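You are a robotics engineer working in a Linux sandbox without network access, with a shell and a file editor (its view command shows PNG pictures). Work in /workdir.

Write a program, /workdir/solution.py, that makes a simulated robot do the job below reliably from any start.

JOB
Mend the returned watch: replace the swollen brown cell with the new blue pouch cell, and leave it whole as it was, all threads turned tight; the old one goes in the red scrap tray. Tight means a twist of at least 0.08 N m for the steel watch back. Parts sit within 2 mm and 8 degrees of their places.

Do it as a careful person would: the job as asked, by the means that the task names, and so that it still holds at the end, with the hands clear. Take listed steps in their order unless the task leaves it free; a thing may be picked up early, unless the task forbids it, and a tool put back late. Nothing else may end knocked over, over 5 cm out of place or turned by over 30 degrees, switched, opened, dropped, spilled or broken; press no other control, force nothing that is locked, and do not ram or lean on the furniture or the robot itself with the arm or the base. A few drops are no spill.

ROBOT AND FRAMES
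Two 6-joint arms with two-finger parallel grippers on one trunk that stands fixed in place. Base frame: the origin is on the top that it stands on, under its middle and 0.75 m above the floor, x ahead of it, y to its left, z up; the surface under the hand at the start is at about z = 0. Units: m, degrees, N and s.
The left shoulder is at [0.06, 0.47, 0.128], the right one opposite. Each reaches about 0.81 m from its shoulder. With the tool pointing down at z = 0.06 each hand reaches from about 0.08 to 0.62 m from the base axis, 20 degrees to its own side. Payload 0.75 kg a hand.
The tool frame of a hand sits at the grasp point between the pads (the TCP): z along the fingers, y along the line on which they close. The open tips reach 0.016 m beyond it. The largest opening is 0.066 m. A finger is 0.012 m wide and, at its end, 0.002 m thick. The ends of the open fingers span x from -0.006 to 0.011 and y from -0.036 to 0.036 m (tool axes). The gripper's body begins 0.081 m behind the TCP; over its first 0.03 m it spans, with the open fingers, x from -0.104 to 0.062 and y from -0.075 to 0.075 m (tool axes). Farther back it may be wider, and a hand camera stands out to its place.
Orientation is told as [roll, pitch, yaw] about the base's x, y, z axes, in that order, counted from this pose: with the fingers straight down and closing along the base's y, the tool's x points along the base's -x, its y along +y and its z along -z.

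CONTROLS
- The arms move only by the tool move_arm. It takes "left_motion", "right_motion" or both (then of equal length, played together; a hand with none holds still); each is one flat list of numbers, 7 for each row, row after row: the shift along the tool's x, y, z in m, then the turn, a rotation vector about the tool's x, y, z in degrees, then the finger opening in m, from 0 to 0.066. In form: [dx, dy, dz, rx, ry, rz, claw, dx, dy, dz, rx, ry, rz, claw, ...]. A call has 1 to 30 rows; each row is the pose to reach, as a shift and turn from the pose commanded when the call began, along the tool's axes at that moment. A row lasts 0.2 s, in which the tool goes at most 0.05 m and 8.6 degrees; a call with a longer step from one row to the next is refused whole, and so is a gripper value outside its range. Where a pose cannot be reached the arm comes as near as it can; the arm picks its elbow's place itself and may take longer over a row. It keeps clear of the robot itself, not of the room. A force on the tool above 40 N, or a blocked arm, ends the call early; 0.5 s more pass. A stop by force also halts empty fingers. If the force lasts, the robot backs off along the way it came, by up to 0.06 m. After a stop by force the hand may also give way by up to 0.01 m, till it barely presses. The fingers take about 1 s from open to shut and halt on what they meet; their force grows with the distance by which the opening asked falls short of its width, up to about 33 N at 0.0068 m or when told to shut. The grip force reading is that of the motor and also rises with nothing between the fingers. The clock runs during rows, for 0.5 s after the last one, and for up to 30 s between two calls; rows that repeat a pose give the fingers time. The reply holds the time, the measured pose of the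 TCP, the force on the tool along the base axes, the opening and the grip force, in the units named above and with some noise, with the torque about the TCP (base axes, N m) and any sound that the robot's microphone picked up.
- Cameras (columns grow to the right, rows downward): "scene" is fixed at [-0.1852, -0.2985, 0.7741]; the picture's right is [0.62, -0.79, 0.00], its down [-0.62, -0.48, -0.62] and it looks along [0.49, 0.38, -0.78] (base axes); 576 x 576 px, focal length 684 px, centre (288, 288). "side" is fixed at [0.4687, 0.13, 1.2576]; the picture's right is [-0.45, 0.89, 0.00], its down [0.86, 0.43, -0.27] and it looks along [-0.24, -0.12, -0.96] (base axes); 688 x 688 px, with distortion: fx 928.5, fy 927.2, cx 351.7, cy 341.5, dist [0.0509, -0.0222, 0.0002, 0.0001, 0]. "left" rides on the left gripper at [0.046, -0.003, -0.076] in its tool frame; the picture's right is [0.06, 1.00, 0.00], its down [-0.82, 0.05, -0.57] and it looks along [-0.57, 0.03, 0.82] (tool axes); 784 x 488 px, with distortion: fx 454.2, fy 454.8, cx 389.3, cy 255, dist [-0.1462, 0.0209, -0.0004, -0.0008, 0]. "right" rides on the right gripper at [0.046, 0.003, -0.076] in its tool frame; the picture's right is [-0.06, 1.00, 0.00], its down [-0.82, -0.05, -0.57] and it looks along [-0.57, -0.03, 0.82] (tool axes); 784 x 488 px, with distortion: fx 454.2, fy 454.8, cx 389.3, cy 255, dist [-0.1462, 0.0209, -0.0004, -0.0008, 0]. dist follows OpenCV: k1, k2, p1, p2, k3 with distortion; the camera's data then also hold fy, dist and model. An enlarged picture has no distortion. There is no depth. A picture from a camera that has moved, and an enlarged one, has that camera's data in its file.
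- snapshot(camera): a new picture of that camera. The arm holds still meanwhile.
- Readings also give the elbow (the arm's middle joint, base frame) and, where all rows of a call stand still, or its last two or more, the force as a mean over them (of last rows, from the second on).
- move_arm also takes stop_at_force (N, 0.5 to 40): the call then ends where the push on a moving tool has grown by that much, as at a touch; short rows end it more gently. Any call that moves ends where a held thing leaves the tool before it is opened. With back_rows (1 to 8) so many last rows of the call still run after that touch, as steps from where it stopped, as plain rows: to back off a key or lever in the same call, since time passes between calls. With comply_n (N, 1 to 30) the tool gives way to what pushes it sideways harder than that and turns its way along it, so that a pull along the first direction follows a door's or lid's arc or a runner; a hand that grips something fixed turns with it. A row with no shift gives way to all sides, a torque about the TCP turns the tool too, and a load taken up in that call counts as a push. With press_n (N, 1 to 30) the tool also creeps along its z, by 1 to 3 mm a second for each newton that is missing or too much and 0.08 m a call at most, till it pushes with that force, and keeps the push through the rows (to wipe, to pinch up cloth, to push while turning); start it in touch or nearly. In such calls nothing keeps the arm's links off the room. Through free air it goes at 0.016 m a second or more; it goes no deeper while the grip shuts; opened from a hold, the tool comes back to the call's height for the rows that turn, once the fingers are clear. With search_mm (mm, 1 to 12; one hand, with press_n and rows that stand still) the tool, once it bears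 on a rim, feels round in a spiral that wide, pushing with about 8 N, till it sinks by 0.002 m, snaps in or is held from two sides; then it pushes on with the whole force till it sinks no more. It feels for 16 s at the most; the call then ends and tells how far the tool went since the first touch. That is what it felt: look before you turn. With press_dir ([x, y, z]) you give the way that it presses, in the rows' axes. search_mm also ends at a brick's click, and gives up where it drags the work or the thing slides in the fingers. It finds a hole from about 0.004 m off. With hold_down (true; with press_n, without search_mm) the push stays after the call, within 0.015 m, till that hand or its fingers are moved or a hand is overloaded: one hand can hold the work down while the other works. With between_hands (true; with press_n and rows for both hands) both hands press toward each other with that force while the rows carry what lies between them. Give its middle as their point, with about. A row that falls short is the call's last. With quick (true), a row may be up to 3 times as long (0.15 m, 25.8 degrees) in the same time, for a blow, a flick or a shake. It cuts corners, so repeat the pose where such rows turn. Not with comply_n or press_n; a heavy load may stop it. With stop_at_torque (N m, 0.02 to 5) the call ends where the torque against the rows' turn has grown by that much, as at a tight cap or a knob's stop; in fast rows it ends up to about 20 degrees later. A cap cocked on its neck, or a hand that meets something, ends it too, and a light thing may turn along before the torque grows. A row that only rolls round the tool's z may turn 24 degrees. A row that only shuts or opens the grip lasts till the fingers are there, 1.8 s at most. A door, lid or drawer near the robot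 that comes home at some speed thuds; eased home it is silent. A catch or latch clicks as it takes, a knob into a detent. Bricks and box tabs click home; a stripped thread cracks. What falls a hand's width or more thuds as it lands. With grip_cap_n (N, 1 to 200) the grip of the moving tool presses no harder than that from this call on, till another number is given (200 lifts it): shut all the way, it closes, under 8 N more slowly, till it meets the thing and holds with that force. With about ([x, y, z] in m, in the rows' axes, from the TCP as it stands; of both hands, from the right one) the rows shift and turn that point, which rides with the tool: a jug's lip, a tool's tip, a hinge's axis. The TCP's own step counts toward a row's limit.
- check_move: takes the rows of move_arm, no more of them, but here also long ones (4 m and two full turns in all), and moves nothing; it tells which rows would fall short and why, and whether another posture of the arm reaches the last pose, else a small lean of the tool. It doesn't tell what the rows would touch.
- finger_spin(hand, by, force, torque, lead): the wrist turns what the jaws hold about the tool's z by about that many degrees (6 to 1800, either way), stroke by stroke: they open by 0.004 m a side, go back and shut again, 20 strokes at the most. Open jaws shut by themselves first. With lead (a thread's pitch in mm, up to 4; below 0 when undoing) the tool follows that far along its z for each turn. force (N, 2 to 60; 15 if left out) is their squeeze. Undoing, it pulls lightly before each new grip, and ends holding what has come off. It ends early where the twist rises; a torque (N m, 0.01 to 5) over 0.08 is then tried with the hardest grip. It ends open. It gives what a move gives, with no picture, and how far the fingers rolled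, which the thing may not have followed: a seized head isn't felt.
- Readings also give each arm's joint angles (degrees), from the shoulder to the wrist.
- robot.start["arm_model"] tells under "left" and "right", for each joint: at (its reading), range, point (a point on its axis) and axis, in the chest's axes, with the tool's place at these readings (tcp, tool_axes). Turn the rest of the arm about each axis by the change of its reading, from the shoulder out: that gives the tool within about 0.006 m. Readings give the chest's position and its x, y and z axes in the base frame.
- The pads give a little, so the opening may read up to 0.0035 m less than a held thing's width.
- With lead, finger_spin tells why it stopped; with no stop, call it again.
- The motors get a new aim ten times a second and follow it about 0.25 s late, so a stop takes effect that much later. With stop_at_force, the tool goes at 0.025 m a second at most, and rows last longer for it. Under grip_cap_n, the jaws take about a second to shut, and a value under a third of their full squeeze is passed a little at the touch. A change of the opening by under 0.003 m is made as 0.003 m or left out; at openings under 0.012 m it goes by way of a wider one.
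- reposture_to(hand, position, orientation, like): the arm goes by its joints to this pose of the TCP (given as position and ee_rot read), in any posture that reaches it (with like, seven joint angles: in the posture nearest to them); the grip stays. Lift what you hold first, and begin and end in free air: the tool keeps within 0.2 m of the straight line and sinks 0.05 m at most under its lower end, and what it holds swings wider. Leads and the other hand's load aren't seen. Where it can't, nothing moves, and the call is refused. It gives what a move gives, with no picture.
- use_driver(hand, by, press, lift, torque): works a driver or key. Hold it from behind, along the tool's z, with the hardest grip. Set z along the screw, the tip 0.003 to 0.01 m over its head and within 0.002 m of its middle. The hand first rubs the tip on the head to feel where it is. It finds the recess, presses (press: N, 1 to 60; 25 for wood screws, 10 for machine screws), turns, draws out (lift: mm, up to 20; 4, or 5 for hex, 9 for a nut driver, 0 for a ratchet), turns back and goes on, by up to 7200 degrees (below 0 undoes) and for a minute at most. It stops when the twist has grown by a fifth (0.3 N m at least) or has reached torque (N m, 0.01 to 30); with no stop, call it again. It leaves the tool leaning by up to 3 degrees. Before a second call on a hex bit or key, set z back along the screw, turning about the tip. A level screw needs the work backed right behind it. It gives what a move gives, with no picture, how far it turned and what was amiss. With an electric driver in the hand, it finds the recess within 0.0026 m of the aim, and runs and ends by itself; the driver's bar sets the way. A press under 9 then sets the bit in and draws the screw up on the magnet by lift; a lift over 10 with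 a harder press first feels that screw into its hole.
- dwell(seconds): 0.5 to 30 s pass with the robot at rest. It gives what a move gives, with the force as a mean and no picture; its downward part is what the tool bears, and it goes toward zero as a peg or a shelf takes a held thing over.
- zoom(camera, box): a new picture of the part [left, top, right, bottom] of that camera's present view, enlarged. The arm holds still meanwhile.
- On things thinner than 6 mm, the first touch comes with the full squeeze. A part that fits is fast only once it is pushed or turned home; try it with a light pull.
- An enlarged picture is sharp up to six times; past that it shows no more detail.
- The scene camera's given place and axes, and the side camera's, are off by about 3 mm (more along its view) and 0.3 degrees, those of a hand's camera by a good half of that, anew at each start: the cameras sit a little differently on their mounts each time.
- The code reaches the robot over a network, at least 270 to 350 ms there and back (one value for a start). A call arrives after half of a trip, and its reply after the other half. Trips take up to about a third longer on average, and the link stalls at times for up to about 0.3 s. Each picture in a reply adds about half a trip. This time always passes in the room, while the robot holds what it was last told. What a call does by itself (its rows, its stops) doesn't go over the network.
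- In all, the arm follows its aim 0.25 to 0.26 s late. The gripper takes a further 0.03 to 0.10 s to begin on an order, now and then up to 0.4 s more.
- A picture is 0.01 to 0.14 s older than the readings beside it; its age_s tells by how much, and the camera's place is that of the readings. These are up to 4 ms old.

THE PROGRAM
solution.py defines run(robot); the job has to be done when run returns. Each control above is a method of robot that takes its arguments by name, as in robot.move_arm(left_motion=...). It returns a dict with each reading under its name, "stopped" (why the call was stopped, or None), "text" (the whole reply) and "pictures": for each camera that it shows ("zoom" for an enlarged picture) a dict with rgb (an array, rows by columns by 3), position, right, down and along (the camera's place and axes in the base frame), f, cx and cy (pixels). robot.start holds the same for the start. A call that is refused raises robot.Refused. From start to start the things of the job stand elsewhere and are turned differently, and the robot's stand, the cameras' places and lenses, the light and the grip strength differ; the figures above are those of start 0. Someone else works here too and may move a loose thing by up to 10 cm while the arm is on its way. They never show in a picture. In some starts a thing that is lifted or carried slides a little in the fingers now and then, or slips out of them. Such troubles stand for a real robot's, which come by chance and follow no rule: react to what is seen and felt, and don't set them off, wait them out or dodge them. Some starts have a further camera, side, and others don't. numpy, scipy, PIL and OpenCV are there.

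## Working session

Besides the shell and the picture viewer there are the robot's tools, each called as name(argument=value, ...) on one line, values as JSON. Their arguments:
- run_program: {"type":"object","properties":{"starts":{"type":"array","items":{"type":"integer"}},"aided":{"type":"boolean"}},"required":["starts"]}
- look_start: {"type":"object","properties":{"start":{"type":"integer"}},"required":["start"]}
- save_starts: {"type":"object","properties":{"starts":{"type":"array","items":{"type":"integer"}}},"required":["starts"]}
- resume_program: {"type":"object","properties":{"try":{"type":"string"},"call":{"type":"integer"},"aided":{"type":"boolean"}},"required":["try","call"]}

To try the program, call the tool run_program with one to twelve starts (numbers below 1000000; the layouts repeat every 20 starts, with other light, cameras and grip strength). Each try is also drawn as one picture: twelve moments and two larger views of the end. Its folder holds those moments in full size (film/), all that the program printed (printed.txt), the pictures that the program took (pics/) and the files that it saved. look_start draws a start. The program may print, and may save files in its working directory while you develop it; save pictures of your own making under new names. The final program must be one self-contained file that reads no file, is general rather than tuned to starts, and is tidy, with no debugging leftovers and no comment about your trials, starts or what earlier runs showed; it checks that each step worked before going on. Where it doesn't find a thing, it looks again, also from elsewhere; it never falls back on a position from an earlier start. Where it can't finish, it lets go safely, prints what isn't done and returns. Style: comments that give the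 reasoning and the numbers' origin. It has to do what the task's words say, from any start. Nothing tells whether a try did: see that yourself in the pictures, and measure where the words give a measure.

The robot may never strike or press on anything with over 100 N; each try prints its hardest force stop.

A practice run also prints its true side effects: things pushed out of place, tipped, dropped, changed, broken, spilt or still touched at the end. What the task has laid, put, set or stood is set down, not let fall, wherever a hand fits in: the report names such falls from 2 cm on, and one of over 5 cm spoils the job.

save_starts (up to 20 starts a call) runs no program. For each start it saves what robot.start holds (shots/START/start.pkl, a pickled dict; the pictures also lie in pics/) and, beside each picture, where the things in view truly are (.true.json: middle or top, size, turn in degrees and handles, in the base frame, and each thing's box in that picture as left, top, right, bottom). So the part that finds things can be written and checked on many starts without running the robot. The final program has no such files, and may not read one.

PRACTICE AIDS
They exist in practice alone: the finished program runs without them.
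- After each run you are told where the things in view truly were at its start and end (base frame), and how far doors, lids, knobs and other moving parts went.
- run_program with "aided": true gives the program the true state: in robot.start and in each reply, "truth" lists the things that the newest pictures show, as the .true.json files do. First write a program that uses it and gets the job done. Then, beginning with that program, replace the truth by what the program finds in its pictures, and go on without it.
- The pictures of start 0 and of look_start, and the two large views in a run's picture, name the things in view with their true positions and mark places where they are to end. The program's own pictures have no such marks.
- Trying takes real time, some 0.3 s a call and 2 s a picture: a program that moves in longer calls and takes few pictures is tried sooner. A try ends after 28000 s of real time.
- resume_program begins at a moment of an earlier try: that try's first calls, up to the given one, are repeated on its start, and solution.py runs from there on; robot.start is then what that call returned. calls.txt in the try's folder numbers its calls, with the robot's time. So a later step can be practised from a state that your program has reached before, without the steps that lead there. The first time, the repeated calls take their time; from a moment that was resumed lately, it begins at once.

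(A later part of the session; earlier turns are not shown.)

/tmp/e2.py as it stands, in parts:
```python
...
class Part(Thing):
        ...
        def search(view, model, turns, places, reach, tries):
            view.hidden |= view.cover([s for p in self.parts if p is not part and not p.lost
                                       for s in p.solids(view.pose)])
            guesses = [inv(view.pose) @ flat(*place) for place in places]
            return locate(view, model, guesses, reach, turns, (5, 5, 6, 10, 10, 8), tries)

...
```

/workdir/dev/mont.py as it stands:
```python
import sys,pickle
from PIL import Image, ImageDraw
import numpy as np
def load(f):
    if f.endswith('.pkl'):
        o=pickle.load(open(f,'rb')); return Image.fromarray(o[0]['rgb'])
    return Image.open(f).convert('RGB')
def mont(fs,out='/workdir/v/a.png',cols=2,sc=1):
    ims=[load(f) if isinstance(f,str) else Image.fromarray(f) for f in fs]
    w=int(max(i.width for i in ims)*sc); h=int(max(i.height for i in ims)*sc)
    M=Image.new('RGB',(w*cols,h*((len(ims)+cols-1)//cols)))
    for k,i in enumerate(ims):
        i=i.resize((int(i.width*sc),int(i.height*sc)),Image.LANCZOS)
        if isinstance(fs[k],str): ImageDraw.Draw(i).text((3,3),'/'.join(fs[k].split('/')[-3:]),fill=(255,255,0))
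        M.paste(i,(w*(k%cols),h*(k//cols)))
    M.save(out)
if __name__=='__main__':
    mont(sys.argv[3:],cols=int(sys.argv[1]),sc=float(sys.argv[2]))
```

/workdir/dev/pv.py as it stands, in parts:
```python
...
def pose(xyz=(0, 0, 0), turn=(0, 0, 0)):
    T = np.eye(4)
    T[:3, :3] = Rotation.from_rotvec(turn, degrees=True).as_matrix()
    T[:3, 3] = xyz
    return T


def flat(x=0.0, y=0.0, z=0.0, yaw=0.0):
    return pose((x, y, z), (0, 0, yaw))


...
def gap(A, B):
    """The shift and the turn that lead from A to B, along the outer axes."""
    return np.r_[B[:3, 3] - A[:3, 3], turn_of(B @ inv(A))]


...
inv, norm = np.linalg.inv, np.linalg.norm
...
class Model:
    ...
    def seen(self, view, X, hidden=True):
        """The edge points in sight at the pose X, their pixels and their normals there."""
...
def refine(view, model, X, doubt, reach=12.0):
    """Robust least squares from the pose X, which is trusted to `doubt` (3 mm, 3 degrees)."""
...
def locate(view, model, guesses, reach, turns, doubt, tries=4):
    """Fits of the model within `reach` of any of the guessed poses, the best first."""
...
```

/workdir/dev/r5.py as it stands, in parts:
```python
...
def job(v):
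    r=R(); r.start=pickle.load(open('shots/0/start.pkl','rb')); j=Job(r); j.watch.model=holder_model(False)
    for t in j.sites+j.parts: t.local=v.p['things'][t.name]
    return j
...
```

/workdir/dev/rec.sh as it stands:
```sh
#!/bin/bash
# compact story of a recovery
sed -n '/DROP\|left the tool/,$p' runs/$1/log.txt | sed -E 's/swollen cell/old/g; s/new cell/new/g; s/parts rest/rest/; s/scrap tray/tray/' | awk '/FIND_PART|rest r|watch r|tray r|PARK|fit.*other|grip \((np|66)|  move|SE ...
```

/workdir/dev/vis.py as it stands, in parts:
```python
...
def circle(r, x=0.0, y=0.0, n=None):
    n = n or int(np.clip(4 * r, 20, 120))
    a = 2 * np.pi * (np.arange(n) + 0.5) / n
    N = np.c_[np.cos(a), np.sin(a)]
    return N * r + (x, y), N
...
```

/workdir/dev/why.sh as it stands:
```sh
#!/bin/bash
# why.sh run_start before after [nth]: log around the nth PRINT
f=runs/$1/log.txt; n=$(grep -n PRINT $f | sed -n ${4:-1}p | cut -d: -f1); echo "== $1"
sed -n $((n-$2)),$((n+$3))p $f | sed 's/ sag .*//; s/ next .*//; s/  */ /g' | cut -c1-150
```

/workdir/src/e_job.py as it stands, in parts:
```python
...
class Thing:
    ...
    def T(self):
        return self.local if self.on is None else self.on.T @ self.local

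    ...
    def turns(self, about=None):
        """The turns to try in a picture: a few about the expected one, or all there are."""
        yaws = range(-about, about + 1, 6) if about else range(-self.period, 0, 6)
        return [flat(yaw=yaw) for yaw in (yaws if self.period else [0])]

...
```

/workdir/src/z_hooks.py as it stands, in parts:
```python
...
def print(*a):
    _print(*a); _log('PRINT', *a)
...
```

run_program(starts=[602,603,604,609,611,612,613,614,615,616,617,618])

```text
start 602: the program ran to its end; ended at 1169 s after 704 calls; force stops 0; side effects: none; picture: runs/034_start602/film.png
truly, at the start (base frame, m): blue pouch cell middle [0.155, -0.094, 0.015], turned -110.0 degrees; round watch case middle [0.17, 0.03, 0.019], turned -90.0 degrees; steel watch back middle [0.17, 0.03, 0.026], turned -90.0 degrees; red scrap tray top [0.093, 0.171, 0.004], turned -70.0 degrees; repair leaflet middle [0.411, 0.013, 0.133], turned -107.0 degrees; small blue parts rest middle [0.157, -0.154, 0.006], turned -110.0 degrees; red scrap tray middle [0.093, 0.171, 0.013], turned -70.0 degrees
truly, at the end (base frame, m): blue pouch cell middle [0.17, 0.03, 0.024], turned -90.0 degrees; copper charging coil middle [0.17, 0.03, 0.029], turned -90.0 degrees; round watch case middle [0.17, 0.03, 0.019], turned -90.0 degrees; steel watch back middle [0.17, 0.03, 0.026], turned -47.0 degrees; swollen brown cell middle [0.093, 0.171, 0.007], turned -70.0 degrees; red scrap tray top [0.093, 0.171, 0.004], turned -70.0 degrees; red scrap tray middle [0.093, 0.171, 0.013], turned -70.0 degrees; small blue parts rest middle [0.157, -0.154, 0.006], turned -110.0 degrees; repair leaflet middle [0.411, 0.013, 0.133], turned -107.0 degrees
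put in the new cell: the new cell has left the fingers
put in the new cell: the fingers have missed the new cell
put in the new cell: the fingers have missed the new cell
put in the new cell: the fingers have missed the new cell
the back is tight at 0.25 N m
The watch is mended.

start 603: the program ran to its end; ended at 1245 s after 684 calls; force stops 0; side effects: none; picture: runs/034_start603/film.png
truly, at the start (base frame, m): blue pouch cell middle [0.129, -0.184, 0.015], turned -88.0 degrees; round watch case middle [0.22, -0.07, 0.019], turned -90.0 degrees; steel watch back middle [0.22, -0.07, 0.026], turned -90.0 degrees; red scrap tray top [0.118, 0.124, 0.004], turned -94.0 degrees; repair leaflet middle [0.41, -0.163, 0.133], turned -89.0 degrees; small blue parts rest middle [0.153, -0.24, 0.006], turned -88.0 degrees; red scrap tray middle [0.118, 0.124, 0.013], turned -94.0 degrees
truly, at the end (base frame, m): blue pouch cell middle [0.22, -0.07, 0.024], turned -90.0 degrees; copper charging coil middle [0.22, -0.07, 0.029], turned -91.0 degrees; round watch case middle [0.22, -0.07, 0.019], turned -90.0 degrees; steel watch back middle [0.22, -0.07, 0.026], turned -74.0 degrees; swollen brown cell middle [0.114, 0.123, 0.007], turned -89.0 degrees; red scrap tray top [0.118, 0.124, 0.004], turned -94.0 degrees; repair leaflet middle [0.41, -0.163, 0.133], turned -89.0 degrees; small blue parts rest middle [0.153, -0.239, 0.006], turned -88.0 degrees; red scrap tray middle [0.118, 0.124, 0.013], turned -94.0 degrees
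put the swollen cell in the tray: the swollen cell has left the fingers
put the swollen cell in the tray: the fingers do not get round the swollen cell
put the swollen cell in the tray: the swollen cell is not where it should be
the back is tight at 0.23 N m
The watch is mended.

start 604: the program ran to its end; ended at 426 s after 284 calls; force stops 0; side effects: none; picture: runs/034_start604/film.png
truly, at the start (base frame, m): blue pouch cell middle [0.098, -0.159, 0.015], turned -63.0 degrees; round watch case middle [0.17, 0.03, 0.019], turned -90.0 degrees; steel watch back middle [0.17, 0.03, 0.026], turned -90.0 degrees; red scrap tray top [0.096, 0.169, 0.004], turned -104.0 degrees; repair leaflet middle [0.425, 0.112, 0.133], turned -71.0 degrees; small blue parts rest middle [0.143, -0.199, 0.006], turned -63.0 degrees; red scrap tray middle [0.096, 0.169, 0.013], turned -104.0 degrees
truly, at the end (base frame, m): blue pouch cell middle [0.098, -0.159, 0.015], turned -63.0 degrees; copper charging coil middle [0.17, 0.03, 0.029], turned -90.0 degrees; round watch case middle [0.17, 0.03, 0.019], turned -90.0 degrees; white cell clip middle [0.17, 0.03, 0.026], turned -90.0 degrees; steel watch back middle [0.177, -0.131, 0.022], turned 119.0 degrees; red scrap tray top [0.096, 0.169, 0.004], turned -104.0 degrees; small blue parts rest middle [0.143, -0.199, 0.006], turned -63.0 degrees; red scrap tray middle [0.096, 0.169, 0.013], turned -104.0 degrees; repair leaflet middle [0.425, 0.112, 0.133], turned -71.0 degrees
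lay the back aside: the back has left the fingers
lay the back aside: the right hand was stopped: out of reach
lay the back aside: the right hand was stopped: out of reach
lay the back aside: the right hand was stopped: out of reach
lay the back aside: the right hand was stopped: out of reach
lay the back aside: the right hand was stopped: out of reach
lay the back aside: the right hand was stopped: out of reach
lay the back aside: the right hand was stopped: out of reach
lay the back aside: the right hand was stopped: out of reach
lay the back aside: the right hand was stopped: out of reach
Giving up: ten tries have failed.  Not done: lay the back aside; take out the coil; take out the clip; put the swollen cell in the tray; put in the new cell; put back the clip; put back the coil; screw on the back; tighten the back.

start 609: the program ran to its end; ended at 1013 s after 603 calls; force stops 0; side effects: none; picture: runs/034_start609/film.png
truly, at the start (base frame, m): blue pouch cell middle [0.131, -0.117, 0.015], turned -100.0 degrees; round watch case middle [0.12, 0.03, 0.019], turned -90.0 degrees; steel watch back middle [0.12, 0.03, 0.026], turned -90.0 degrees; red scrap tray top [0.012, 0.196, 0.004], turned -61.0 degrees; repair leaflet middle [0.362, -0.002, 0.133], turned -77.0 degrees; small blue parts rest middle [0.143, -0.175, 0.006], turned -100.0 degrees; red scrap tray middle [0.012, 0.196, 0.013], turned -61.0 degrees
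truly, at the end (base frame, m): blue pouch cell middle [0.12, 0.03, 0.024], turned -90.0 degrees; round watch case middle [0.12, 0.03, 0.019], turned -90.0 degrees; steel watch back middle [0.12, 0.03, 0.026], turned -49.0 degrees; swollen brown cell middle [0.014, 0.193, 0.007], turned -60.0 degrees; red scrap tray top [0.012, 0.196, 0.004], turned -61.0 degrees; red scrap tray middle [0.012, 0.196, 0.013], turned -61.0 degrees; repair leaflet middle [0.362, -0.002, 0.133], turned -77.0 degrees; small blue parts rest middle [0.143, -0.175, 0.006], turned -100.0 degrees
lay the back aside: the back has left the fingers
the back is tight at 0.25 N m
The watch is mended.

start 611: the program ran to its end; ended at 765 s after 462 calls; force stops 0; side effects: swollen brown cell was let fall 4 cm into its place; picture: runs/034_start611/film.png
truly, at the start (base frame, m): blue pouch cell middle [0.087, -0.097, 0.015], turned -97.0 degrees; round watch case middle [0.22, -0.07, 0.019], turned -90.0 degrees; steel watch back middle [0.22, -0.07, 0.026], turned -90.0 degrees; red scrap tray top [0.131, 0.068, 0.004], turned -78.0 degrees; repair leaflet middle [0.429, -0.081, 0.133], turned -95.0 degrees; red scrap tray middle [0.131, 0.068, 0.013], turned -78.0 degrees; small blue parts rest middle [0.102, -0.155, 0.006], turned -97.0 degrees
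truly, at the end (base frame, m): blue pouch cell middle [0.22, -0.07, 0.024], turned -90.0 degrees; round watch case middle [0.22, -0.07, 0.019], turned -90.0 degrees; steel watch back middle [0.22, -0.07, 0.026], turned -43.0 degrees; swollen brown cell middle [0.156, 0.035, 0.007], turned -85.0 degrees; red scrap tray top [0.131, 0.068, 0.004], turned -78.0 degrees; small blue parts rest middle [0.102, -0.155, 0.006], turned -97.0 degrees; repair leaflet middle [0.429, -0.081, 0.133], turned -95.0 degrees; red scrap tray middle [0.131, 0.068, 0.013], turned -78.0 degrees
put the swollen cell in the tray: the swollen cell has left the fingers
the back is tight at 0.32 N m
The watch is mended.

start 612: the program ran to its end; ended at 996 s after 571 calls; force stops 1, the hardest at 48 N; side effects: none; picture: runs/034_start612/film.png
truly, at the start (base frame, m): blue pouch cell middle [0.042, -0.208, 0.015], turned -79.0 degrees; round watch case middle [0.12, -0.02, 0.019], turned -90.0 degrees; steel watch back middle [0.12, -0.02, 0.026], turned -90.0 degrees; red scrap tray top [0.101, 0.179, 0.004], turned -122.0 degrees; repair leaflet middle [0.369, -0.017, 0.133], turned -103.0 degrees; red scrap tray middle [0.101, 0.179, 0.013], turned -122.0 degrees; small blue parts rest middle [0.074, -0.259, 0.006], turned -79.0 degrees
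truly, at the end (base frame, m): blue pouch cell middle [0.12, -0.02, 0.024], turned -90.0 degrees; copper charging coil middle [0.085, -0.205, 0.013], turned -79.0 degrees; round watch case middle [0.12, -0.02, 0.019], turned -90.0 degrees; white cell clip middle [-0.02, -0.262, 0.005], turned 86.0 degrees; steel watch back middle [0.075, -0.257, 0.019], turned 157.0 degrees; swollen brown cell middle [0.1, 0.179, 0.007], turned -122.0 degrees; red scrap tray top [0.101, 0.179, 0.004], turned -122.0 degrees; small blue parts rest middle [0.074, -0.259, 0.006], turned -79.0 degrees; red scrap tray middle [0.101, 0.179, 0.013], turned -122.0 degrees
put back the clip: the clip is not where it should be
put back the clip: the clip has left the fingers
put back the clip: the clip is not where it should be
put back the clip: the fingers do not get round the clip
put back the clip: the fingers do not get round the clip
put back the clip: the right hand was stopped: stopped in row 6 (right hand): the force on the tool passed its limit at 48 N (the readings are from after the stop); the commanded pose is now the measured one
put back the clip: the right hand was stopped: out of reach
put back the clip: the clip is not where it should be
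Giving up: no hand reaches the clip and its place.  Not done: put back the clip; put back the coil; screw on the back; tighten the back.

start 613: the program ran to its end; ended at 935 s after 562 calls; force stops 0; side effects: none; picture: runs/034_start613/film.png
truly, at the start (base frame, m): blue pouch cell middle [0.175, -0.208, 0.015], turned -121.0 degrees; round watch case middle [0.17, -0.02, 0.019], turned -90.0 degrees; steel watch back middle [0.17, -0.02, 0.026], turned -90.0 degrees; red scrap tray top [0.192, 0.165, 0.004], turned -67.0 degrees; repair leaflet middle [0.386, 0.086, 0.133], turned -89.0 degrees; red scrap tray middle [0.192, 0.165, 0.013], turned -67.0 degrees; small blue parts rest middle [0.166, -0.268, 0.006], turned -121.0 degrees
truly, at the end (base frame, m): blue pouch cell middle [0.17, -0.02, 0.024], turned -90.0 degrees; round watch case middle [0.17, -0.02, 0.019], turned -90.0 degrees; steel watch back middle [0.17, -0.02, 0.026], turned -131.0 degrees; swollen brown cell middle [0.192, 0.165, 0.007], turned -67.0 degrees; red scrap tray top [0.192, 0.165, 0.004], turned -67.0 degrees; red scrap tray middle [0.192, 0.165, 0.013], turned -67.0 degrees; repair leaflet middle [0.386, 0.086, 0.133], turned -89.0 degrees; small blue parts rest middle [0.166, -0.268, 0.006], turned -121.0 degrees
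lay the back aside: the back has left the fingers
screw on the back: the right hand was stopped: out of reach
the back is tight at 0.41 N m
The watch is mended.

start 614: the program ran to its end; ended at 970 s after 547 calls; force stops 0; side effects: none; picture: runs/034_start614/film.png
truly, at the start (base frame, m): blue pouch cell middle [0.134, -0.18, 0.015], turned -98.0 degrees; round watch case middle [0.27, -0.02, 0.019], turned -90.0 degrees; steel watch back middle [0.27, -0.02, 0.026], turned -90.0 degrees; red scrap tray top [0.2, 0.158, 0.004], turned -68.0 degrees; repair leaflet middle [0.517, -0.111, 0.133], turned -101.0 degrees; red scrap tray middle [0.2, 0.158, 0.013], turned -68.0 degrees; small blue parts rest middle [0.149, -0.238, 0.006], turned -98.0 degrees
truly, at the end (base frame, m): blue pouch cell middle [0.27, -0.02, 0.024], turned -90.0 degrees; round watch case middle [0.27, -0.02, 0.019], turned -90.0 degrees; steel watch back middle [0.27, -0.02, 0.026], turned -90.0 degrees; swollen brown cell middle [0.199, 0.157, 0.007], turned -69.0 degrees; red scrap tray top [0.201, 0.158, 0.004], turned -68.0 degrees; red scrap tray middle [0.201, 0.158, 0.013], turned -68.0 degrees; repair leaflet middle [0.517, -0.111, 0.133], turned -101.0 degrees; small blue parts rest middle [0.149, -0.238, 0.006], turned -98.0 degrees
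put the swollen cell in the tray: the swollen cell has left the fingers
the back is tight at 0.23 N m
The watch is mended.

start 615: the program ran to its end; ended at 961 s after 565 calls; force stops 0; side effects: none; picture: runs/034_start615/film.png
truly, at the start (base frame, m): blue pouch cell middle [0.144, -0.12, 0.015], turned -87.0 degrees; round watch case middle [0.27, -0.02, 0.019], turned -90.0 degrees; steel watch back middle [0.27, -0.02, 0.026], turned -90.0 degrees; red scrap tray top [0.151, 0.136, 0.004], turned -107.0 degrees; repair leaflet middle [0.496, -0.115, 0.133], turned -95.0 degrees; small blue parts rest middle [0.169, -0.175, 0.006], turned -87.0 degrees; red scrap tray middle [0.151, 0.136, 0.013], turned -107.0 degrees
truly, at the end (base frame, m): blue pouch cell middle [0.27, -0.02, 0.024], turned -90.0 degrees; copper charging coil middle [0.27, -0.02, 0.029], turned -116.0 degrees; round watch case middle [0.27, -0.02, 0.019], turned -90.0 degrees; white cell clip middle [0.27, -0.02, 0.026], turned -90.0 degrees; steel watch back middle [0.27, -0.02, 0.026], turned -35.0 degrees; swollen brown cell middle [0.163, 0.122, 0.007], turned -107.0 degrees; red scrap tray top [0.151, 0.136, 0.004], turned -107.0 degrees; small blue parts rest middle [0.169, -0.176, 0.006], turned -87.0 degrees; red scrap tray middle [0.151, 0.136, 0.013], turned -107.0 degrees; repair leaflet middle [0.496, -0.115, 0.133], turned -95.0 degrees
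put the swollen cell in the tray: the swollen cell has left the fingers
put back the coil: the coil has left the fingers
the back is tight at 0.22 N m
The watch is mended.

start 616: the program ran to its end; ended at 869 s after 517 calls; force stops 0; side effects: none; picture: runs/034_start616/film.png
truly, at the start (base frame, m): blue pouch cell middle [0.156, -0.131, 0.015], turned -125.0 degrees; round watch case middle [0.17, 0.03, 0.019], turned -90.0 degrees; steel watch back middle [0.17, 0.03, 0.026], turned -90.0 degrees; red scrap tray top [0.074, 0.167, 0.004], turned -114.0 degrees; repair leaflet middle [0.425, -0.051, 0.133], turned -94.0 degrees; small blue parts rest middle [0.143, -0.19, 0.006], turned -125.0 degrees; red scrap tray middle [0.074, 0.167, 0.013], turned -114.0 degrees
truly, at the end (base frame, m): blue pouch cell middle [0.17, 0.03, 0.024], turned -90.0 degrees; round watch case middle [0.17, 0.03, 0.019], turned -90.0 degrees; steel watch back middle [0.17, 0.03, 0.026], turned -47.0 degrees; swollen brown cell middle [0.075, 0.165, 0.007], turned -114.0 degrees; red scrap tray top [0.074, 0.167, 0.004], turned -114.0 degrees; red scrap tray middle [0.074, 0.167, 0.013], turned -114.0 degrees; small blue parts rest middle [0.143, -0.19, 0.006], turned -125.0 degrees; repair leaflet middle [0.425, -0.051, 0.133], turned -94.0 degrees
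put back the coil: the coil has left the fingers
the back is tight at 0.37 N m
The watch is mended.

start 617: the program ran to its end; ended at 762 s after 536 calls; force stops 0; side effects: none; picture: runs/034_start617/film.png
truly, at the start (base frame, m): blue pouch cell middle [0.176, -0.13, 0.015], turned -106.0 degrees; round watch case middle [0.17, 0.03, 0.019], turned -90.0 degrees; steel watch back middle [0.17, 0.03, 0.026], turned -90.0 degrees; red scrap tray top [0.086, 0.245, 0.004], turned -82.0 degrees; repair leaflet middle [0.429, 0.011, 0.133], turned -79.0 degrees; small blue parts rest middle [0.182, -0.19, 0.006], turned -106.0 degrees; red scrap tray middle [0.086, 0.245, 0.013], turned -82.0 degrees
truly, at the end (base frame, m): blue pouch cell middle [0.176, -0.129, 0.015], turned -108.0 degrees; copper charging coil middle [0.17, 0.03, 0.029], turned -90.0 degrees; round watch case middle [0.17, 0.03, 0.019], turned -90.0 degrees; white cell clip middle [0.17, 0.03, 0.026], turned -90.0 degrees; steel watch back middle [0.196, -0.162, 0.027], turned 64.0 degrees; swollen brown cell middle [0.17, 0.03, 0.024], turned -90.0 degrees; red scrap tray top [0.086, 0.245, 0.004], turned -82.0 degrees; red scrap tray middle [0.086, 0.245, 0.013], turned -82.0 degrees; small blue parts rest middle [0.182, -0.19, 0.006], turned -106.0 degrees
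lay the back aside: the back has left the fingers
lay the back aside: the back is not where it should be
lay the back aside: reposture_to was refused: it found no way there; nothing moved
lay the back aside: the right hand was stopped: out of reach
lay the back aside: reposture_to was refused: it found no way there; nothing moved
lay the back aside: the right hand was stopped: out of reach
lay the back aside: the right hand was stopped: out of reach
lay the back aside: reposture_to was refused: it found no way there; nothing moved
lay the back aside: the right hand was stopped: out of reach
lay the back aside: the right hand was stopped: out of reach
Giving up: ten tries have failed.  Not done: lay the back aside; take out the coil; take out the clip; put the swollen cell in the tray; put in the new cell; put back the clip; put back the coil; screw on the back; tighten the back.

start 618: the program ran to its end; ended at 909 s after 532 calls; force stops 0; side effects: none; picture: runs/034_start618/film.png
truly, at the start (base frame, m): blue pouch cell middle [0.153, -0.13, 0.015], turned -56.0 degrees; round watch case middle [0.27, 0.03, 0.019], turned -90.0 degrees; steel watch back middle [0.27, 0.03, 0.026], turned -90.0 degrees; red scrap tray top [0.201, 0.216, 0.004], turned -102.0 degrees; repair leaflet middle [0.496, -0.083, 0.133], turned -78.0 degrees; small blue parts rest middle [0.202, -0.164, 0.006], turned -56.0 degrees; red scrap tray middle [0.201, 0.216, 0.013], turned -102.0 degrees
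truly, at the end (base frame, m): blue pouch cell middle [0.27, 0.03, 0.024], turned -90.0 degrees; round watch case middle [0.27, 0.03, 0.019], turned -90.0 degrees; steel watch back middle [0.27, 0.03, 0.026], turned -34.0 degrees; swollen brown cell middle [0.202, 0.215, 0.007], turned -102.0 degrees; red scrap tray top [0.201, 0.216, 0.004], turned -102.0 degrees; red scrap tray middle [0.201, 0.216, 0.013], turned -102.0 degrees; small blue parts rest middle [0.202, -0.164, 0.006], turned -56.0 degrees; repair leaflet middle [0.496, -0.083, 0.133], turned -78.0 degrees
put in the new cell: the new cell has left the fingers
the back is tight at 0.23 N m
The watch is mended.
```

```bash
cd /workdir; dev/why.sh 034_start604 16 6 2; dev/why.sh 034_start613 8 3 2; dev/rec.sh 034_start617 200 | head -24
```

```text
== 034_start604
 227.7 fit pic20 back r30 share 0.40 n69 weak 0.21 off [ 7.35 -7.67 2.08 30.72 44.7 111.18]
 227.7 fit pic21 back r30 share 0.46 n79 weak 0.10 off [23.54 1.55 1.15 17.75 16.44 88.65]
 233.7 grip (66.0,) w 66.0 f 0.1
 235.8 move r [ 142. -214. 107.] err [0.7 0.18 1.16] F [2.8, 10.1, 0.9]
 235.8 fit pic22 parts rest r10 share 0.98 n419 weak 0.62 off [-0.13 1. 0.35 -0.3 0.18 -0.17]
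 235.8 fit pic23 back r30 share 0.32 n35 weak 0.15 off [ 10.98 26.99 2.04 27.68 45.6 112.5 ]
 235.8 fit pic24 back r30 share 0.23 n40 weak 0.01 off [ 10.38 -4.78 0.74 18.69 52.93 139.94]
 240.7 grip (66.0,) w 66.0 f 0.1
 245.1 move r [143. -96. 104.] err [-0.88 -0.26 -1.86] F [-2.3, -10.9, -1.9]
 245.1 fit pic25 watch r10 share 0.77 n230 weak 0.00 off [-1.24 2.03 0.8 -0.02 0.38 -0.13]
 245.1 fit pic25 watch r20 share 0.79 n240 weak 0.20 off [-1.93 2.23 0.09 -0.1 0.66 -0.03]
 245.1 fit pic26 back r14 share 0.38 n52 weak 0.00 off [ -6.81 -8.72 2.53 25.79 48.69 113.11]
 245.1 fit pic27 back r14 share 0.81 n47 weak 0.50 off [ 5.57 5.64 -0.14 -47.19 -5.33 25.46]
 245.1 fit pic28 back r5 share 0.82 n47 weak 0.44 off [ -0.64 -3.29 0.08 -47.41 -5.32 25.42]
 245.1 SHIFT back real 394
 254.9 TEXT right hand out of reach, approached as far as the arm can: row 3 (row 3: the arm would meet the robot's body; short by 0.011 m and 3.0 deg
 256.0 PRINT lay the back aside: the right hand was stopped: out of reach
 256.0 FIND_PART back real 401
 258.1 grip (66.0,) w 66.0 f 0.1
 260.3 move r [ 12. -48. 105.] err [ 0.47 0.1 -0.95] F [-1.3, 13.8, 0.0]
 260.3 fit pic29 watch r10 share 0.82 n80 weak 0.30 off [ 5.84 -0.38 1.68 -0.03 0.01 -0.34]
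 260.3 fit pic30 back r30 share 0.65 n112 weak 0.43 off [ -2.12 0.44 0.85 -43.29 0.19 -0.08]
 260.3 fit pic31 back r5 share 0.51 n88 weak 0.25 off [ -2.18 -4.84 2.64 -44.27 0.36 -0.14]
== 034_start613
 732.0 fit pic73 back r7 share 1.00 n67 weak 1.00 off [ 0.56 -0.07 0.31 0.31 -0.02 -0.22]
 732.0 look back in site [ 0.25 0.37 25.71] [ 0.31 0.27 88.78] in hand [ 3.29 -0.01 -6.79] [ 0.42 0.46 89.84]
 737.2 go 3 err [-0.53 0.51 0.21 0.17 -0.12 -0.02] tipz 28.9 F [0.8, 3.3, -0.3]
 737.2 fit pic74 watch r5 share 1.00 n108 weak 1.00 off [ 0.27 0.08 0.19 0.07 -0.04 -0. ]
 737.2 fit pic74 back r7 share 1.00 n67 weak 1.00 off [ 0.62 -0.55 0.3 0.14 0.28 -0.14]
 737.2 look back in site [-0.78 -0.56 21.81] [-0.06 0.37 88.89] in hand [ 3.34 -0.05 -6.9 ] [ 0.16 0.7 89.84]
 739.5 move r [174. -22. 44.] err [-0.16 0.19 2.62] F [2.3, 6.0, 12.4]
 740.9 TEXT right hand out of reach, approached as far as the arm can: row 3 (row 3: joint 6 at its end (1 is at the shoulder); short by 0.001 m and 5
 742.0 PRINT screw on the back: the right hand was stopped: out of reach
 743.6 SCREW_ON real 1140
 745.4 move r [174. -20. 59.] err [ 0.2 0.7 -0.87] F [-0.5, -0.7, -8.1]
 751.4 move r [174. -22. 59.] err [ 0.03 -0.47 -0.68] F [3.6, 17.4, -1.1]
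 229 DROP back [ 181 -164 38 ] [ 0 0 -9]
 233  the back has left the fingers
pic18 r14 s32%;pic19 r14 s50%;pic20 r14 s37%;pic21 r30 s36%;pic22 r30 s31%;pic24 r14 s45%;pic25 r30 s23%;pic26 r30 s25%;pic28 r14 s23%;pic29 r14 s41%;pic30 r14 s51%;pic31 r14 s37%;pic32 r30 s25%;pic33
 342 TEXT the right upper arm leant on something, up to 25 N
pic49 r22 s8%; 342  the back is not where it should be
 344 TEXT the right upper arm leant on something, up to 27 N
 345 TEXT the right upper arm leant on something, up to 5 N
pic51 r30 s43%;pic52 r30 s34%;pic54 r30 s75%;pic55 r30 s54%;pic57 r30 s17%;pic58 r30 s0%;pic60 r14 s55%;pic61 r30 s4%;pic62 r30 s0%;pic64 r30 s26%;pic65 r30 s26%; 397 TEXT right hand out of reach, app
 397  reposture_to was refused: it found no way there; nothing moved
pic67 r30 s40%;pic68 r30 s35%;pic70 r30 s56%;pic71 r30 s59%;pic73 r14 s47%;pic74 r30 s8%;pic75 r30 s0%;pic77 r14 s48%;pic78 r30 s7%;pic79 r30 s0%;pic81 r30 s23%;pic82 r30 s18%; 449 TEXT right hand out
 450  the right hand was stopped: out of reach
pic84 r30 s41%;pic85 r30 s40%;pic87 r30 s56%;pic88 r30 s59%;pic90 r30 s10%;pic91 r30 s0%;pic93 r14 s48%;pic94 r30 s4%;pic95 r30 s0%;pic97 r30 s21%;pic98 r30 s16%; 500 TEXT right hand out of reach, app
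 500  reposture_to was refused: it found no way there; nothing moved
pic100 r30 s41%;pic101 r30 s40%;pic103 r30 s67%;pic104 r30 s67%;pic106 r30 s19%;pic107 r30 s0%;pic109 r14 s55%;pic110 r30 s4%;pic111 r30 s0%;pic113 r30 s23%;pic114 r30 s15%; 551 TEXT right hand out of
 552  the right hand was stopped: out of reach
pic116 r30 s39%;pic117 r30 s43%;pic119 r30 s60%;pic120 r30 s52%;pic122 r30 s9%;pic123 r30 s0%;pic125 r14 s50%;pic126 r30 s9%;pic127 r30 s0%;pic129 r30 s15%;pic130 r30 s16%; 602 TEXT right hand out of 
 603  the right hand was stopped: out of reach
pic132 r30 s39%;pic133 r30 s41%;pic135 r30 s68%;pic136 r30 s54%;pic138 r30 s12%;pic139 r30 s0%;pic141 r14 s54%;pic142 r30 s2%;pic143 r30 s0%;pic145 r30 s19%;pic146 r30 s19%; 653 TEXT right hand out of
 653  reposture_to was refused: it found no way there; nothing moved
pic148 r30 s39%;pic149 r30 s38%;pic151 r30 s59%;pic152 r30 s64%;pic154 r30 s19%;pic155 r30 s0%;pic157 r14 s54%;pic158 r30 s9%;pic159 r30 s0%;pic161 r30 s20%;pic162 r30 s21%; 703 TEXT right hand out of
 704  the right hand was stopped: out of reach
pic164 r30 s40%;pic165 r30 s37%;pic167 r30 s67%;pic168 r30 s56%;pic170 r30 s9%;pic171 r30 s0%;pic173 r14 s54%;pic174 r30 s3%;pic175 r30 s0%;pic177 r30 s18%;pic178 r30 s15%; 754 TEXT right hand out of 
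 755  the right hand was stopped: out of reach
 755 PRINT Giving up: ten tries have failed. Not done: lay the back aside; take out the coil; take out the clip; put the old in the tray; put in the new; put back the clip; put back the coil; screw on
```

```bash
cd /workdir && dev/why.sh 034_start612 8 1 1;  dev/rec.sh 034_start612 200 | head -50
```

```text
== 034_start612
 596.1 go 4 err [ 0.12 -0.14 0.32 -0.14 0.09 0.06] tipz 30.5 F [-1.2, -4.0, -1.3]
 596.1 fit pic52 watch r5 share 0.75 n178 weak 0.22 off [ 0.93 -0.41 -0.53 -0.19 0.02 -0.21]
 596.1 fit pic52 clip r7 share 0.65 n66 weak 0.39 off [ -6.5 -4.92 0.93 -1.91 -3.21 -89.41]
 596.1 look clip in site [ 4.42 -5.98 29.16] [ 0.83 -3.24 -0.06] in hand [-20.39 -7.78 -2.45] [ -1.02 -4.84 -90.84]
 601.9 go 3 err [ 0.01 0.1 0.06 0.05 0.12 -0.17] tipz 29.8 F [0.7, 3.6, -0.5]
 601.9 fit pic53 watch r5 share 0.73 n125 weak 0.00 off [ 0.52 -0.65 -0.46 -0.39 -0.19 0.21]
 601.9 fit pic53 clip r7 share 0.59 n60 weak 0.18 off [ -5.56 -0. 0.78 0.03 -0.54 -89.19]
 601.9 fit pic53 clip r15 share 0.59 n60 weak 0.18 off [ -5.56 -0. 0.78 0.03 -0.54 -89.19]
 601.9 PRINT put back the clip: the clip is not where it should be
 601.9 PRESS_CLIP real 937
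 605 DROP clip [121 -17 42] [ 0 0 -88]
 608  the clip has left the fingers
 610 PRESS_CLIP
pic55 r14 s82%;pic56 r5 s93%; 621 SHIFT clip
pic57 r22 s60%; 631  the clip is not where it should be
 631 PRESS_CLIP
pic59 r14 s73%;pic60 r5 s75%; 639 SHIFT clip
pic61 r22 s99%; 648  [152 29 14] [ 90 -27 -57] 
pic62 r22 s94%; 653  [148 34 0] [ 89 -29 -54] 
pic63 r22 s98%; 656  [148 34 1] [ 90 -29 -53] 
 673 go 9 err [-0 1 3 0 -0 0 ] tipz 2 F [-1.4, -6.8, 10]
 673  the fingers do not get round the clip
 673 PRESS_CLIP
pic65 r14 s81%;pic66 r5 s80%; 684 SHIFT clip
pic67 r22 s98%; 693  [149 33 2 ] [ 89 -29 -54] 
pic68 r22 s91%; 699  [149 33 -9] [ 88 -31 -53 ] 
pic69 r22 s97%; 724  [148 34 1] [ 87 -31 -52] 
 742 go 9 err [ 1 1 3 0 -0 -0] tipz 2 F [2.4, 5.8, 21]
 742  the fingers do not get round the clip
 742 PRESS_CLIP
pic71 r14 s77%;pic72 r5 s77%;pic73 r30 s73%;pic74 r5 s77%;pic75 r30 s83%;pic76 r5 s83%; 753 SHIFT clip
pic77 r22 s94%; 771  [151 30 7] [ 88 -31 -51] 
pic78 r22 s84%; 777  [150 33 17] [ 85 -34 -49] 
pic79 r22 s90%; 779  [151 32 11] [ 87 -33 -50] 
 782 go 1 err [ 0 0 -0 -0 0 -0] tipz 4 F [3.1, 22.2, -1]
 785 grip (0, 10) w 2 f 10.5
pic81 r14 s82%;pic82 r5 s79%; 826 SHIFT clip
pic83 r22 s84%; 834  [ -24 -282 -3] [69 69 69] 
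pic84 r22 s96%; 840  [ -26 -279 -9] [69 70 69] 
 843 TEXT stopped in row 6 (right hand): the force on the tool passed its limit at 48 N (the readings are from after the stop); the commanded pose is now the measured one
 844  the right hand was stopped: stopped in row 6 (right hand): the force on the tool passed its limit at 48 N (the readings are from after the stop); the commanded pose is now the measured one
 844 PRESS_CLIP
pic86 r14 s73%;pic87 r5 s95%; 855 SHIFT clip
pic88 r22 s91%; 863  [ -24 -279 3 ] [70 69 70] 
pic89 r22 s93%; 869  [ -26 -279 2 ] [70 68 71] 
pic90 r22 s96%; 873  [ -26 -278 2] [70 68 71] 
 875 TEXT right hand out of reach, approached as far as the arm can: row 3 (row 3: the arm would meet the robot's body; short by 0 m and 0 degrees)
 876  the right hand was stopped: out of reach
 876 PRESS_CLIP
pic92 r14 s73%;pic93 r5 s73%;pic94 r30 s62%;pic95 r5 s61%;pic96 r30 s76%;pic97 r5 s70%;pic99 r14 s91%;pic100 r5 s65%;pic101 r14 s68%;pic102 r5 s75%;pic103 r30 s51%;pic104 r30 s38%;pic106 r14 s80%;pic1
pic108 r22 s61%; 921  the clip is not where it should be
 921 PRESS_CLIP
pic110 r14 s77%;pic111 r5 s82%; 929 SHIFT clip
pic112 r22 s100%; 937  [ -24 -279 2] [70 70 68] 
pic113 r22 s100%; 945  [ -25 -278 2] [69 70 69] 
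pic114 r22 s100%; 948  [ -25 -277 2] [68 69 70] 
 950 go 1 err [ 0 -0 0 -0 0 -0] tipz -0 F [3.5, -3.4, 13]
 953 grip (0, 10) w 30 f 8.6
pic116 r14 s95%;pic117 r5 s97%; 986 TAKE clip
 986 PRINT Giving up: no hand reaches the clip and its place. Not done: put back the clip; put back the coil; screw on the back; tighten the back.
```

```bash
cd /workdir && sed -n '/PRESS_CLIP/,/PRINT/p' runs/034_start612/log.txt | sed '/PRINT/q' | sed 's/ sag .*//; s/ next .*//; s/  */ /g' | cut -c1-150 | sed -n '8,34p'; python3 dev/mont.py 3 0.55 runs/034_start612/o049.jpg runs/034_start612/o050.jpg runs/034_start612/o052.jpg runs/034_start604/o018.jpg runs/034_start604/o028.jpg runs/034_start617/o017.jpg
```

```text
 545.4 fit pic46 parts rest r5 share 1.00 n177 weak 1.00 off [-0.32 -0.84 -0.04 -0.33 0.06 0.28]
 545.4 fit pic46 clip r7 share 0.95 n97 weak 0.80 off [-0. 0.01 -0.04 -0.28 -0.3 12.67]
 545.4 look clip in site [49.92 21.98 6.89] [-0.03 -0.45 90.1 ] 
 548.0 go 1 err [-0.49 -0.57 0.02 -0.22 -0.08 -0.12] tipz 15.9 F [-1.6, 0.2, 7.0]
 548.0 fit pic47 parts rest r5 share 1.00 n175 weak 1.00 off [-0.16 -0.53 0.32 -0.19 0.04 0.12]
 548.0 fit pic47 clip r7 share 0.92 n94 weak 0.70 off [-0.02 0.07 -0.09 0.01 -0.3 12.83]
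 548.0 look clip in site [49.84 21.98 6.79] [ 0.22 -0.26 90.14] 
 557.9 go 6 err [ 0.19 0.44 0.1 0.38 -0.14 0.1 ] tipz 9.9 F [1.8, 4.0, 4.2]
 560.2 grip (0, 200) w 29.7 f 33.0
 562.5 move r [ 109. -297. 40.] err [-0.5 0.7 -0. ] F [0.8, 1.7, -10.5]
 562.5 PUT right clip watch real 859
 564.6 move r [ 109. -297. 60.] err [ 0. -0.2 -0.15] F [1.8, 2.0, -10.7]
 576.0 move r [126. -17. 61.] err [0.43 0.21 0.46] F [-0.9, -15.4, -0.8]
 576.0 fit pic48 watch r10 share 0.91 n279 weak 0.40 off [ 0.7 1.75 -0.88 0.59 0.29 -0.24]
 578.7 go 1 err [-0.6 0.12 0.31 0.05 0.41 0.03] tipz 35.8 F [1.7, 2.2, 5.6]
 578.7 fit pic49 watch r5 share 0.91 n293 weak 0.56 off [-0.25 -0.16 0.24 0.36 -0.03 0.03]
 578.7 fit pic49 clip r7 share 0.93 n69 weak 0.75 off [ -0.5 -0.64 -0.16 -0.57 0.83 -89.27]
 578.7 look clip in site [ 0.68 -1.12 32.82] [-0.99 0.25 -0.01] in hand [-1.94 -0.08 -2.76] [ -0.7 0.68 -90.19]
 581.2 go 1 err [-0.28 -0.07 0.01 0.25 -0.11 -0.11] tipz 30.4 F [0.7, 2.2, 4.8]
 581.2 fit pic50 watch r5 share 0.91 n295 weak 0.44 off [-0.03 0.04 0.3 0.04 0.06 0.04]
 581.2 fit pic50 clip r7 share 0.96 n71 weak 0.85 off [ -0.25 0.12 0.16 0.03 0.73 -89.22]
 581.2 look clip in site [-0.1 -0.49 27.68] [-0.38 0.57 0.01] in hand [-2.16 -0. -2.41] [ -0.76 1.33 -90.03]
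 586.8 go 3 err [-0.37 0.51 0.57 -0.04 -0.02 -0.11] tipz 26.0 F [0.3, 6.7, 1.3]
 586.8 fit pic51 watch r5 share 0.91 n288 weak 0.44 off [-0.2 0.1 0.36 -0.03 0.02 0.06]
 586.8 fit pic51 clip r7 share 0.52 n50 weak 0.15 off [ -6.43 2.92 -0.53 -0.33 0.54 -82.4 ]
 586.8 fit pic51 clip r15 share 0.65 n66 weak 0.36 off [-11.54 -2.9 -0.51 1.58 -3.17 -89.75]
 586.8 look clip in site [ 2.39 -12.22 22.38] [ 3.1 -1.07 -0.66] in hand [-13.92 -2.73 -2.95] [ 0.85 -1.86 -90.51]
```

View /workdir/v/a.png

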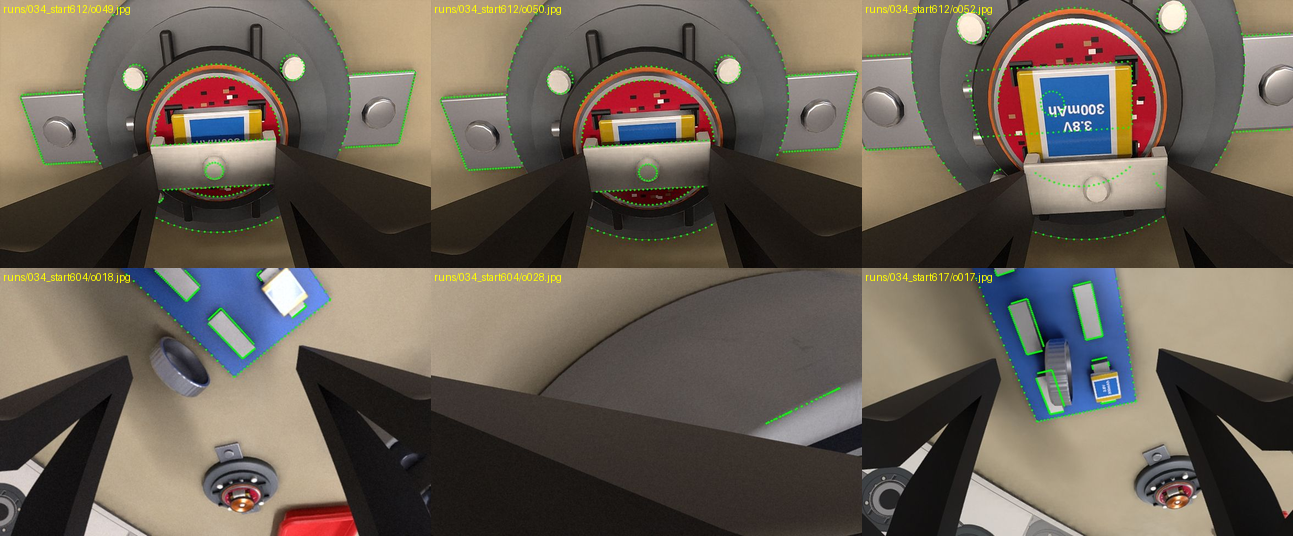

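```bash
cd /workdir && cat > dev/r16.py <<'EOF'
from r5 import *
v=load('runs/034_start612',51); j=job(v); p=j.clip
under=flat(*p.T[:3,3]); turns=[t@inv(under)@p.T for t in p.turns(6)]
X=inv(v.pose)@p.T
for f in locate(v,p.model,[inv(v.pose)@under],7,turns,(3,3,3,4,4,6),12): print('%.2f %d %.2f'%(f.share,f.count,f.weakest),gap(p.T,v.pose@f.X).round(1))
f=refine(v,p.model,X,(3,3,3,4,4,6),6); print('direct %.2f %d %.2f'%(f.share,f.count,f.weakest),gap(p.T,v.pose@f.X).round(1))
im=v.rgb.copy()
for u in p.model.seen(v,X)[1]: cv2.circle(im,tuple(u.round().astype(int)),1,(255,0,255),-1)
for u in p.model.seen(v,f.X)[1]: cv2.circle(im,tuple(u.round().astype(int)),1,(0,255,0),-1)
from mont import mont
mont([im],cols=1,sc=1.2)
EOF
python3 dev/r16.py
```

```text
1.00 74 1.00 [0.3 0.  0.1 0.2 0.1 0. ]
0.64 54 0.00 [ 0.2  5.   0.1 -0.   0.1 -0.1]
0.61 51 0.31 [ 6.3  2.5  0.7  0.1 -0.6 -1.2]
0.55 48 0.15 [ 0.1 -2.4  1.7  0.3 -0.6 -4.4]
0.55 48 0.35 [-5.9  0.2 -0.6 -0.   1.3  6.2]
0.53 49 0.25 [-4.3 -3.  -1.7  0.6  0.7  0.2]
0.51 46 0.20 [-4.4  6.6 -1.8 -0.5  0.5  0. ]
0.50 46 0.17 [-4.5  2.8 -1.3 -0.2  0.7 -0. ]
0.51 43 0.20 [ 7.5 -2.5 -0.8 -0.3 -0.8 -2. ]
0.43 38 0.25 [-5.2 -7.2 -0.7 -1.2  2.   6.2]
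0.44 35 0.00 [ 1.6  4.6 -0.  -0.1 -0.1 -5.8]
direct 1.00 74 1.00 [0.2 0.  0.1 0.1 0.2 0. ]
```

View /workdir/v/a.png

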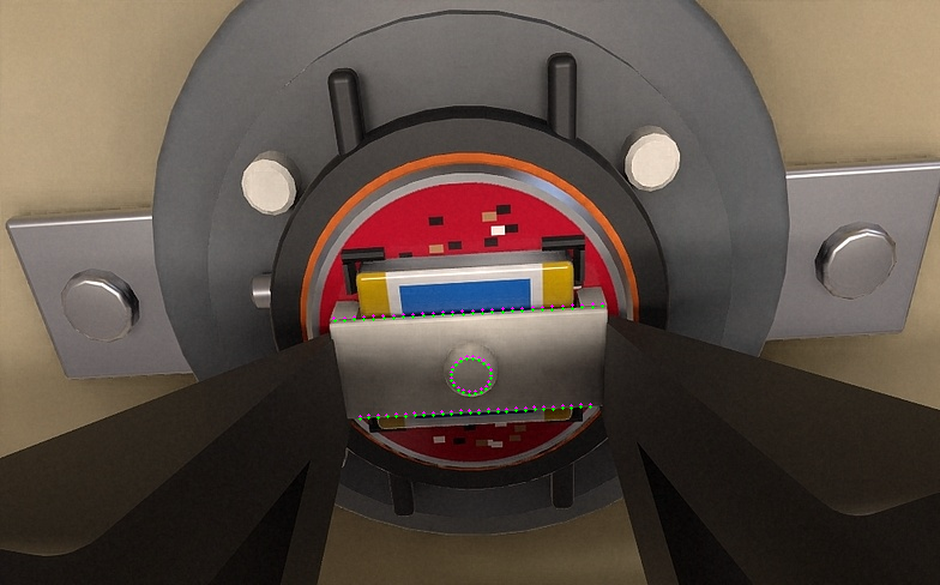

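```bash
cd /workdir && cat > dev/r17.py <<'EOF'
import glob,re,numpy as np,collections
D=collections.defaultdict(list)
for f in sorted(glob.glob('runs/028*/log.txt')+glob.glob('runs/03[2-9]*/log.txt')):
    for l in open(f):
        m=re.search(r'fit pic(\d+) (.*) r(\d+) share (\S+) n(\d+) weak (\S+)',l)
        if m and m[3] in ('7','5','10') and not (m[3]=='5' and m[2] not in('watch','parts rest','scrap tray')): D[m[2]].append((float(m[4]),int(m[5]),float(m[6]),f[5:17]+'/'+m[1]))
for k,v in D.items():
    v.sort(); print(k,len(v),np.percentile([x[0] for x in v],(1,5,25,50))); print('    ',' '.join('%.2f/%d/%.2f@%s'%(a,b,c,d.replace('_start','-')) for a,b,c,d in v if .55<a<.80)[:900])
EOF
python3 dev/r17.py
```

```text
parts rest 911 [0.85 0.91 0.99 1.  ]
     0.75/82/0.50@033-606/36
watch 1270 [0.74 0.89 0.93 0.94]
     0.65/216/0.00@034-613/17 0.66/39/0.00@033-605/45 0.72/196/0.00@032-507/34 0.73/125/0.00@034-612/53 0.74/269/0.04@034-602/61 0.74/276/0.00@034-602/47 0.75/178/0.22@034-612/52 0.75/266/0.00@034-602/54 0.75/278/0.10@034-602/40 0.77/230/0.00@034-604/25 0.77/240/0.00@034-616/58 0.78/75/0.22@034-604/37 0.78/247/0.00@034-603/35 0.78/260/0.07@034-603/48 0.79/80/0.22@034-604/50 0.79/273/0.13@034-617/37
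back 358 [1. 1. 1. 1.]
     
coil 379 [0.8534 0.889  0.93   0.96  ]
     0.73/51/0.32@028-314/61 0.73/55/0.64@034-609/72
clip 411 [0.761 0.85  0.91  0.93 ]
     0.59/60/0.18@034-612/53 0.65/66/0.39@034-612/52 0.70/124/0.52@032-511/40 0.76/138/0.36@032-511/33 0.77/140/0.39@032-511/45 0.78/140/0.45@032-511/46 0.79/57/0.65@028-317/30 0.79/140/0.71@032-511/39 0.79/144/0.36@032-511/34
swollen cell 123 [0.3544 0.38   0.895  0.95  ]
     0.68/55/0.54@033-603/73 0.68/55/0.54@033-603/86 0.70/57/0.56@033-603/79 0.70/57/0.59@033-603/99 0.72/58/0.56@033-603/53 0.72/58/0.61@033-603/92 0.77/62/0.65@033-603/46 0.79/64/0.68@033-603/66 0.79/64/0.68@034-612/36
scrap tray 120 [0.3857 0.4495 1.     1.    ]
     0.57/24/0.36@028-311/35
new cell 221 [1. 1. 1. 1.]
     
```

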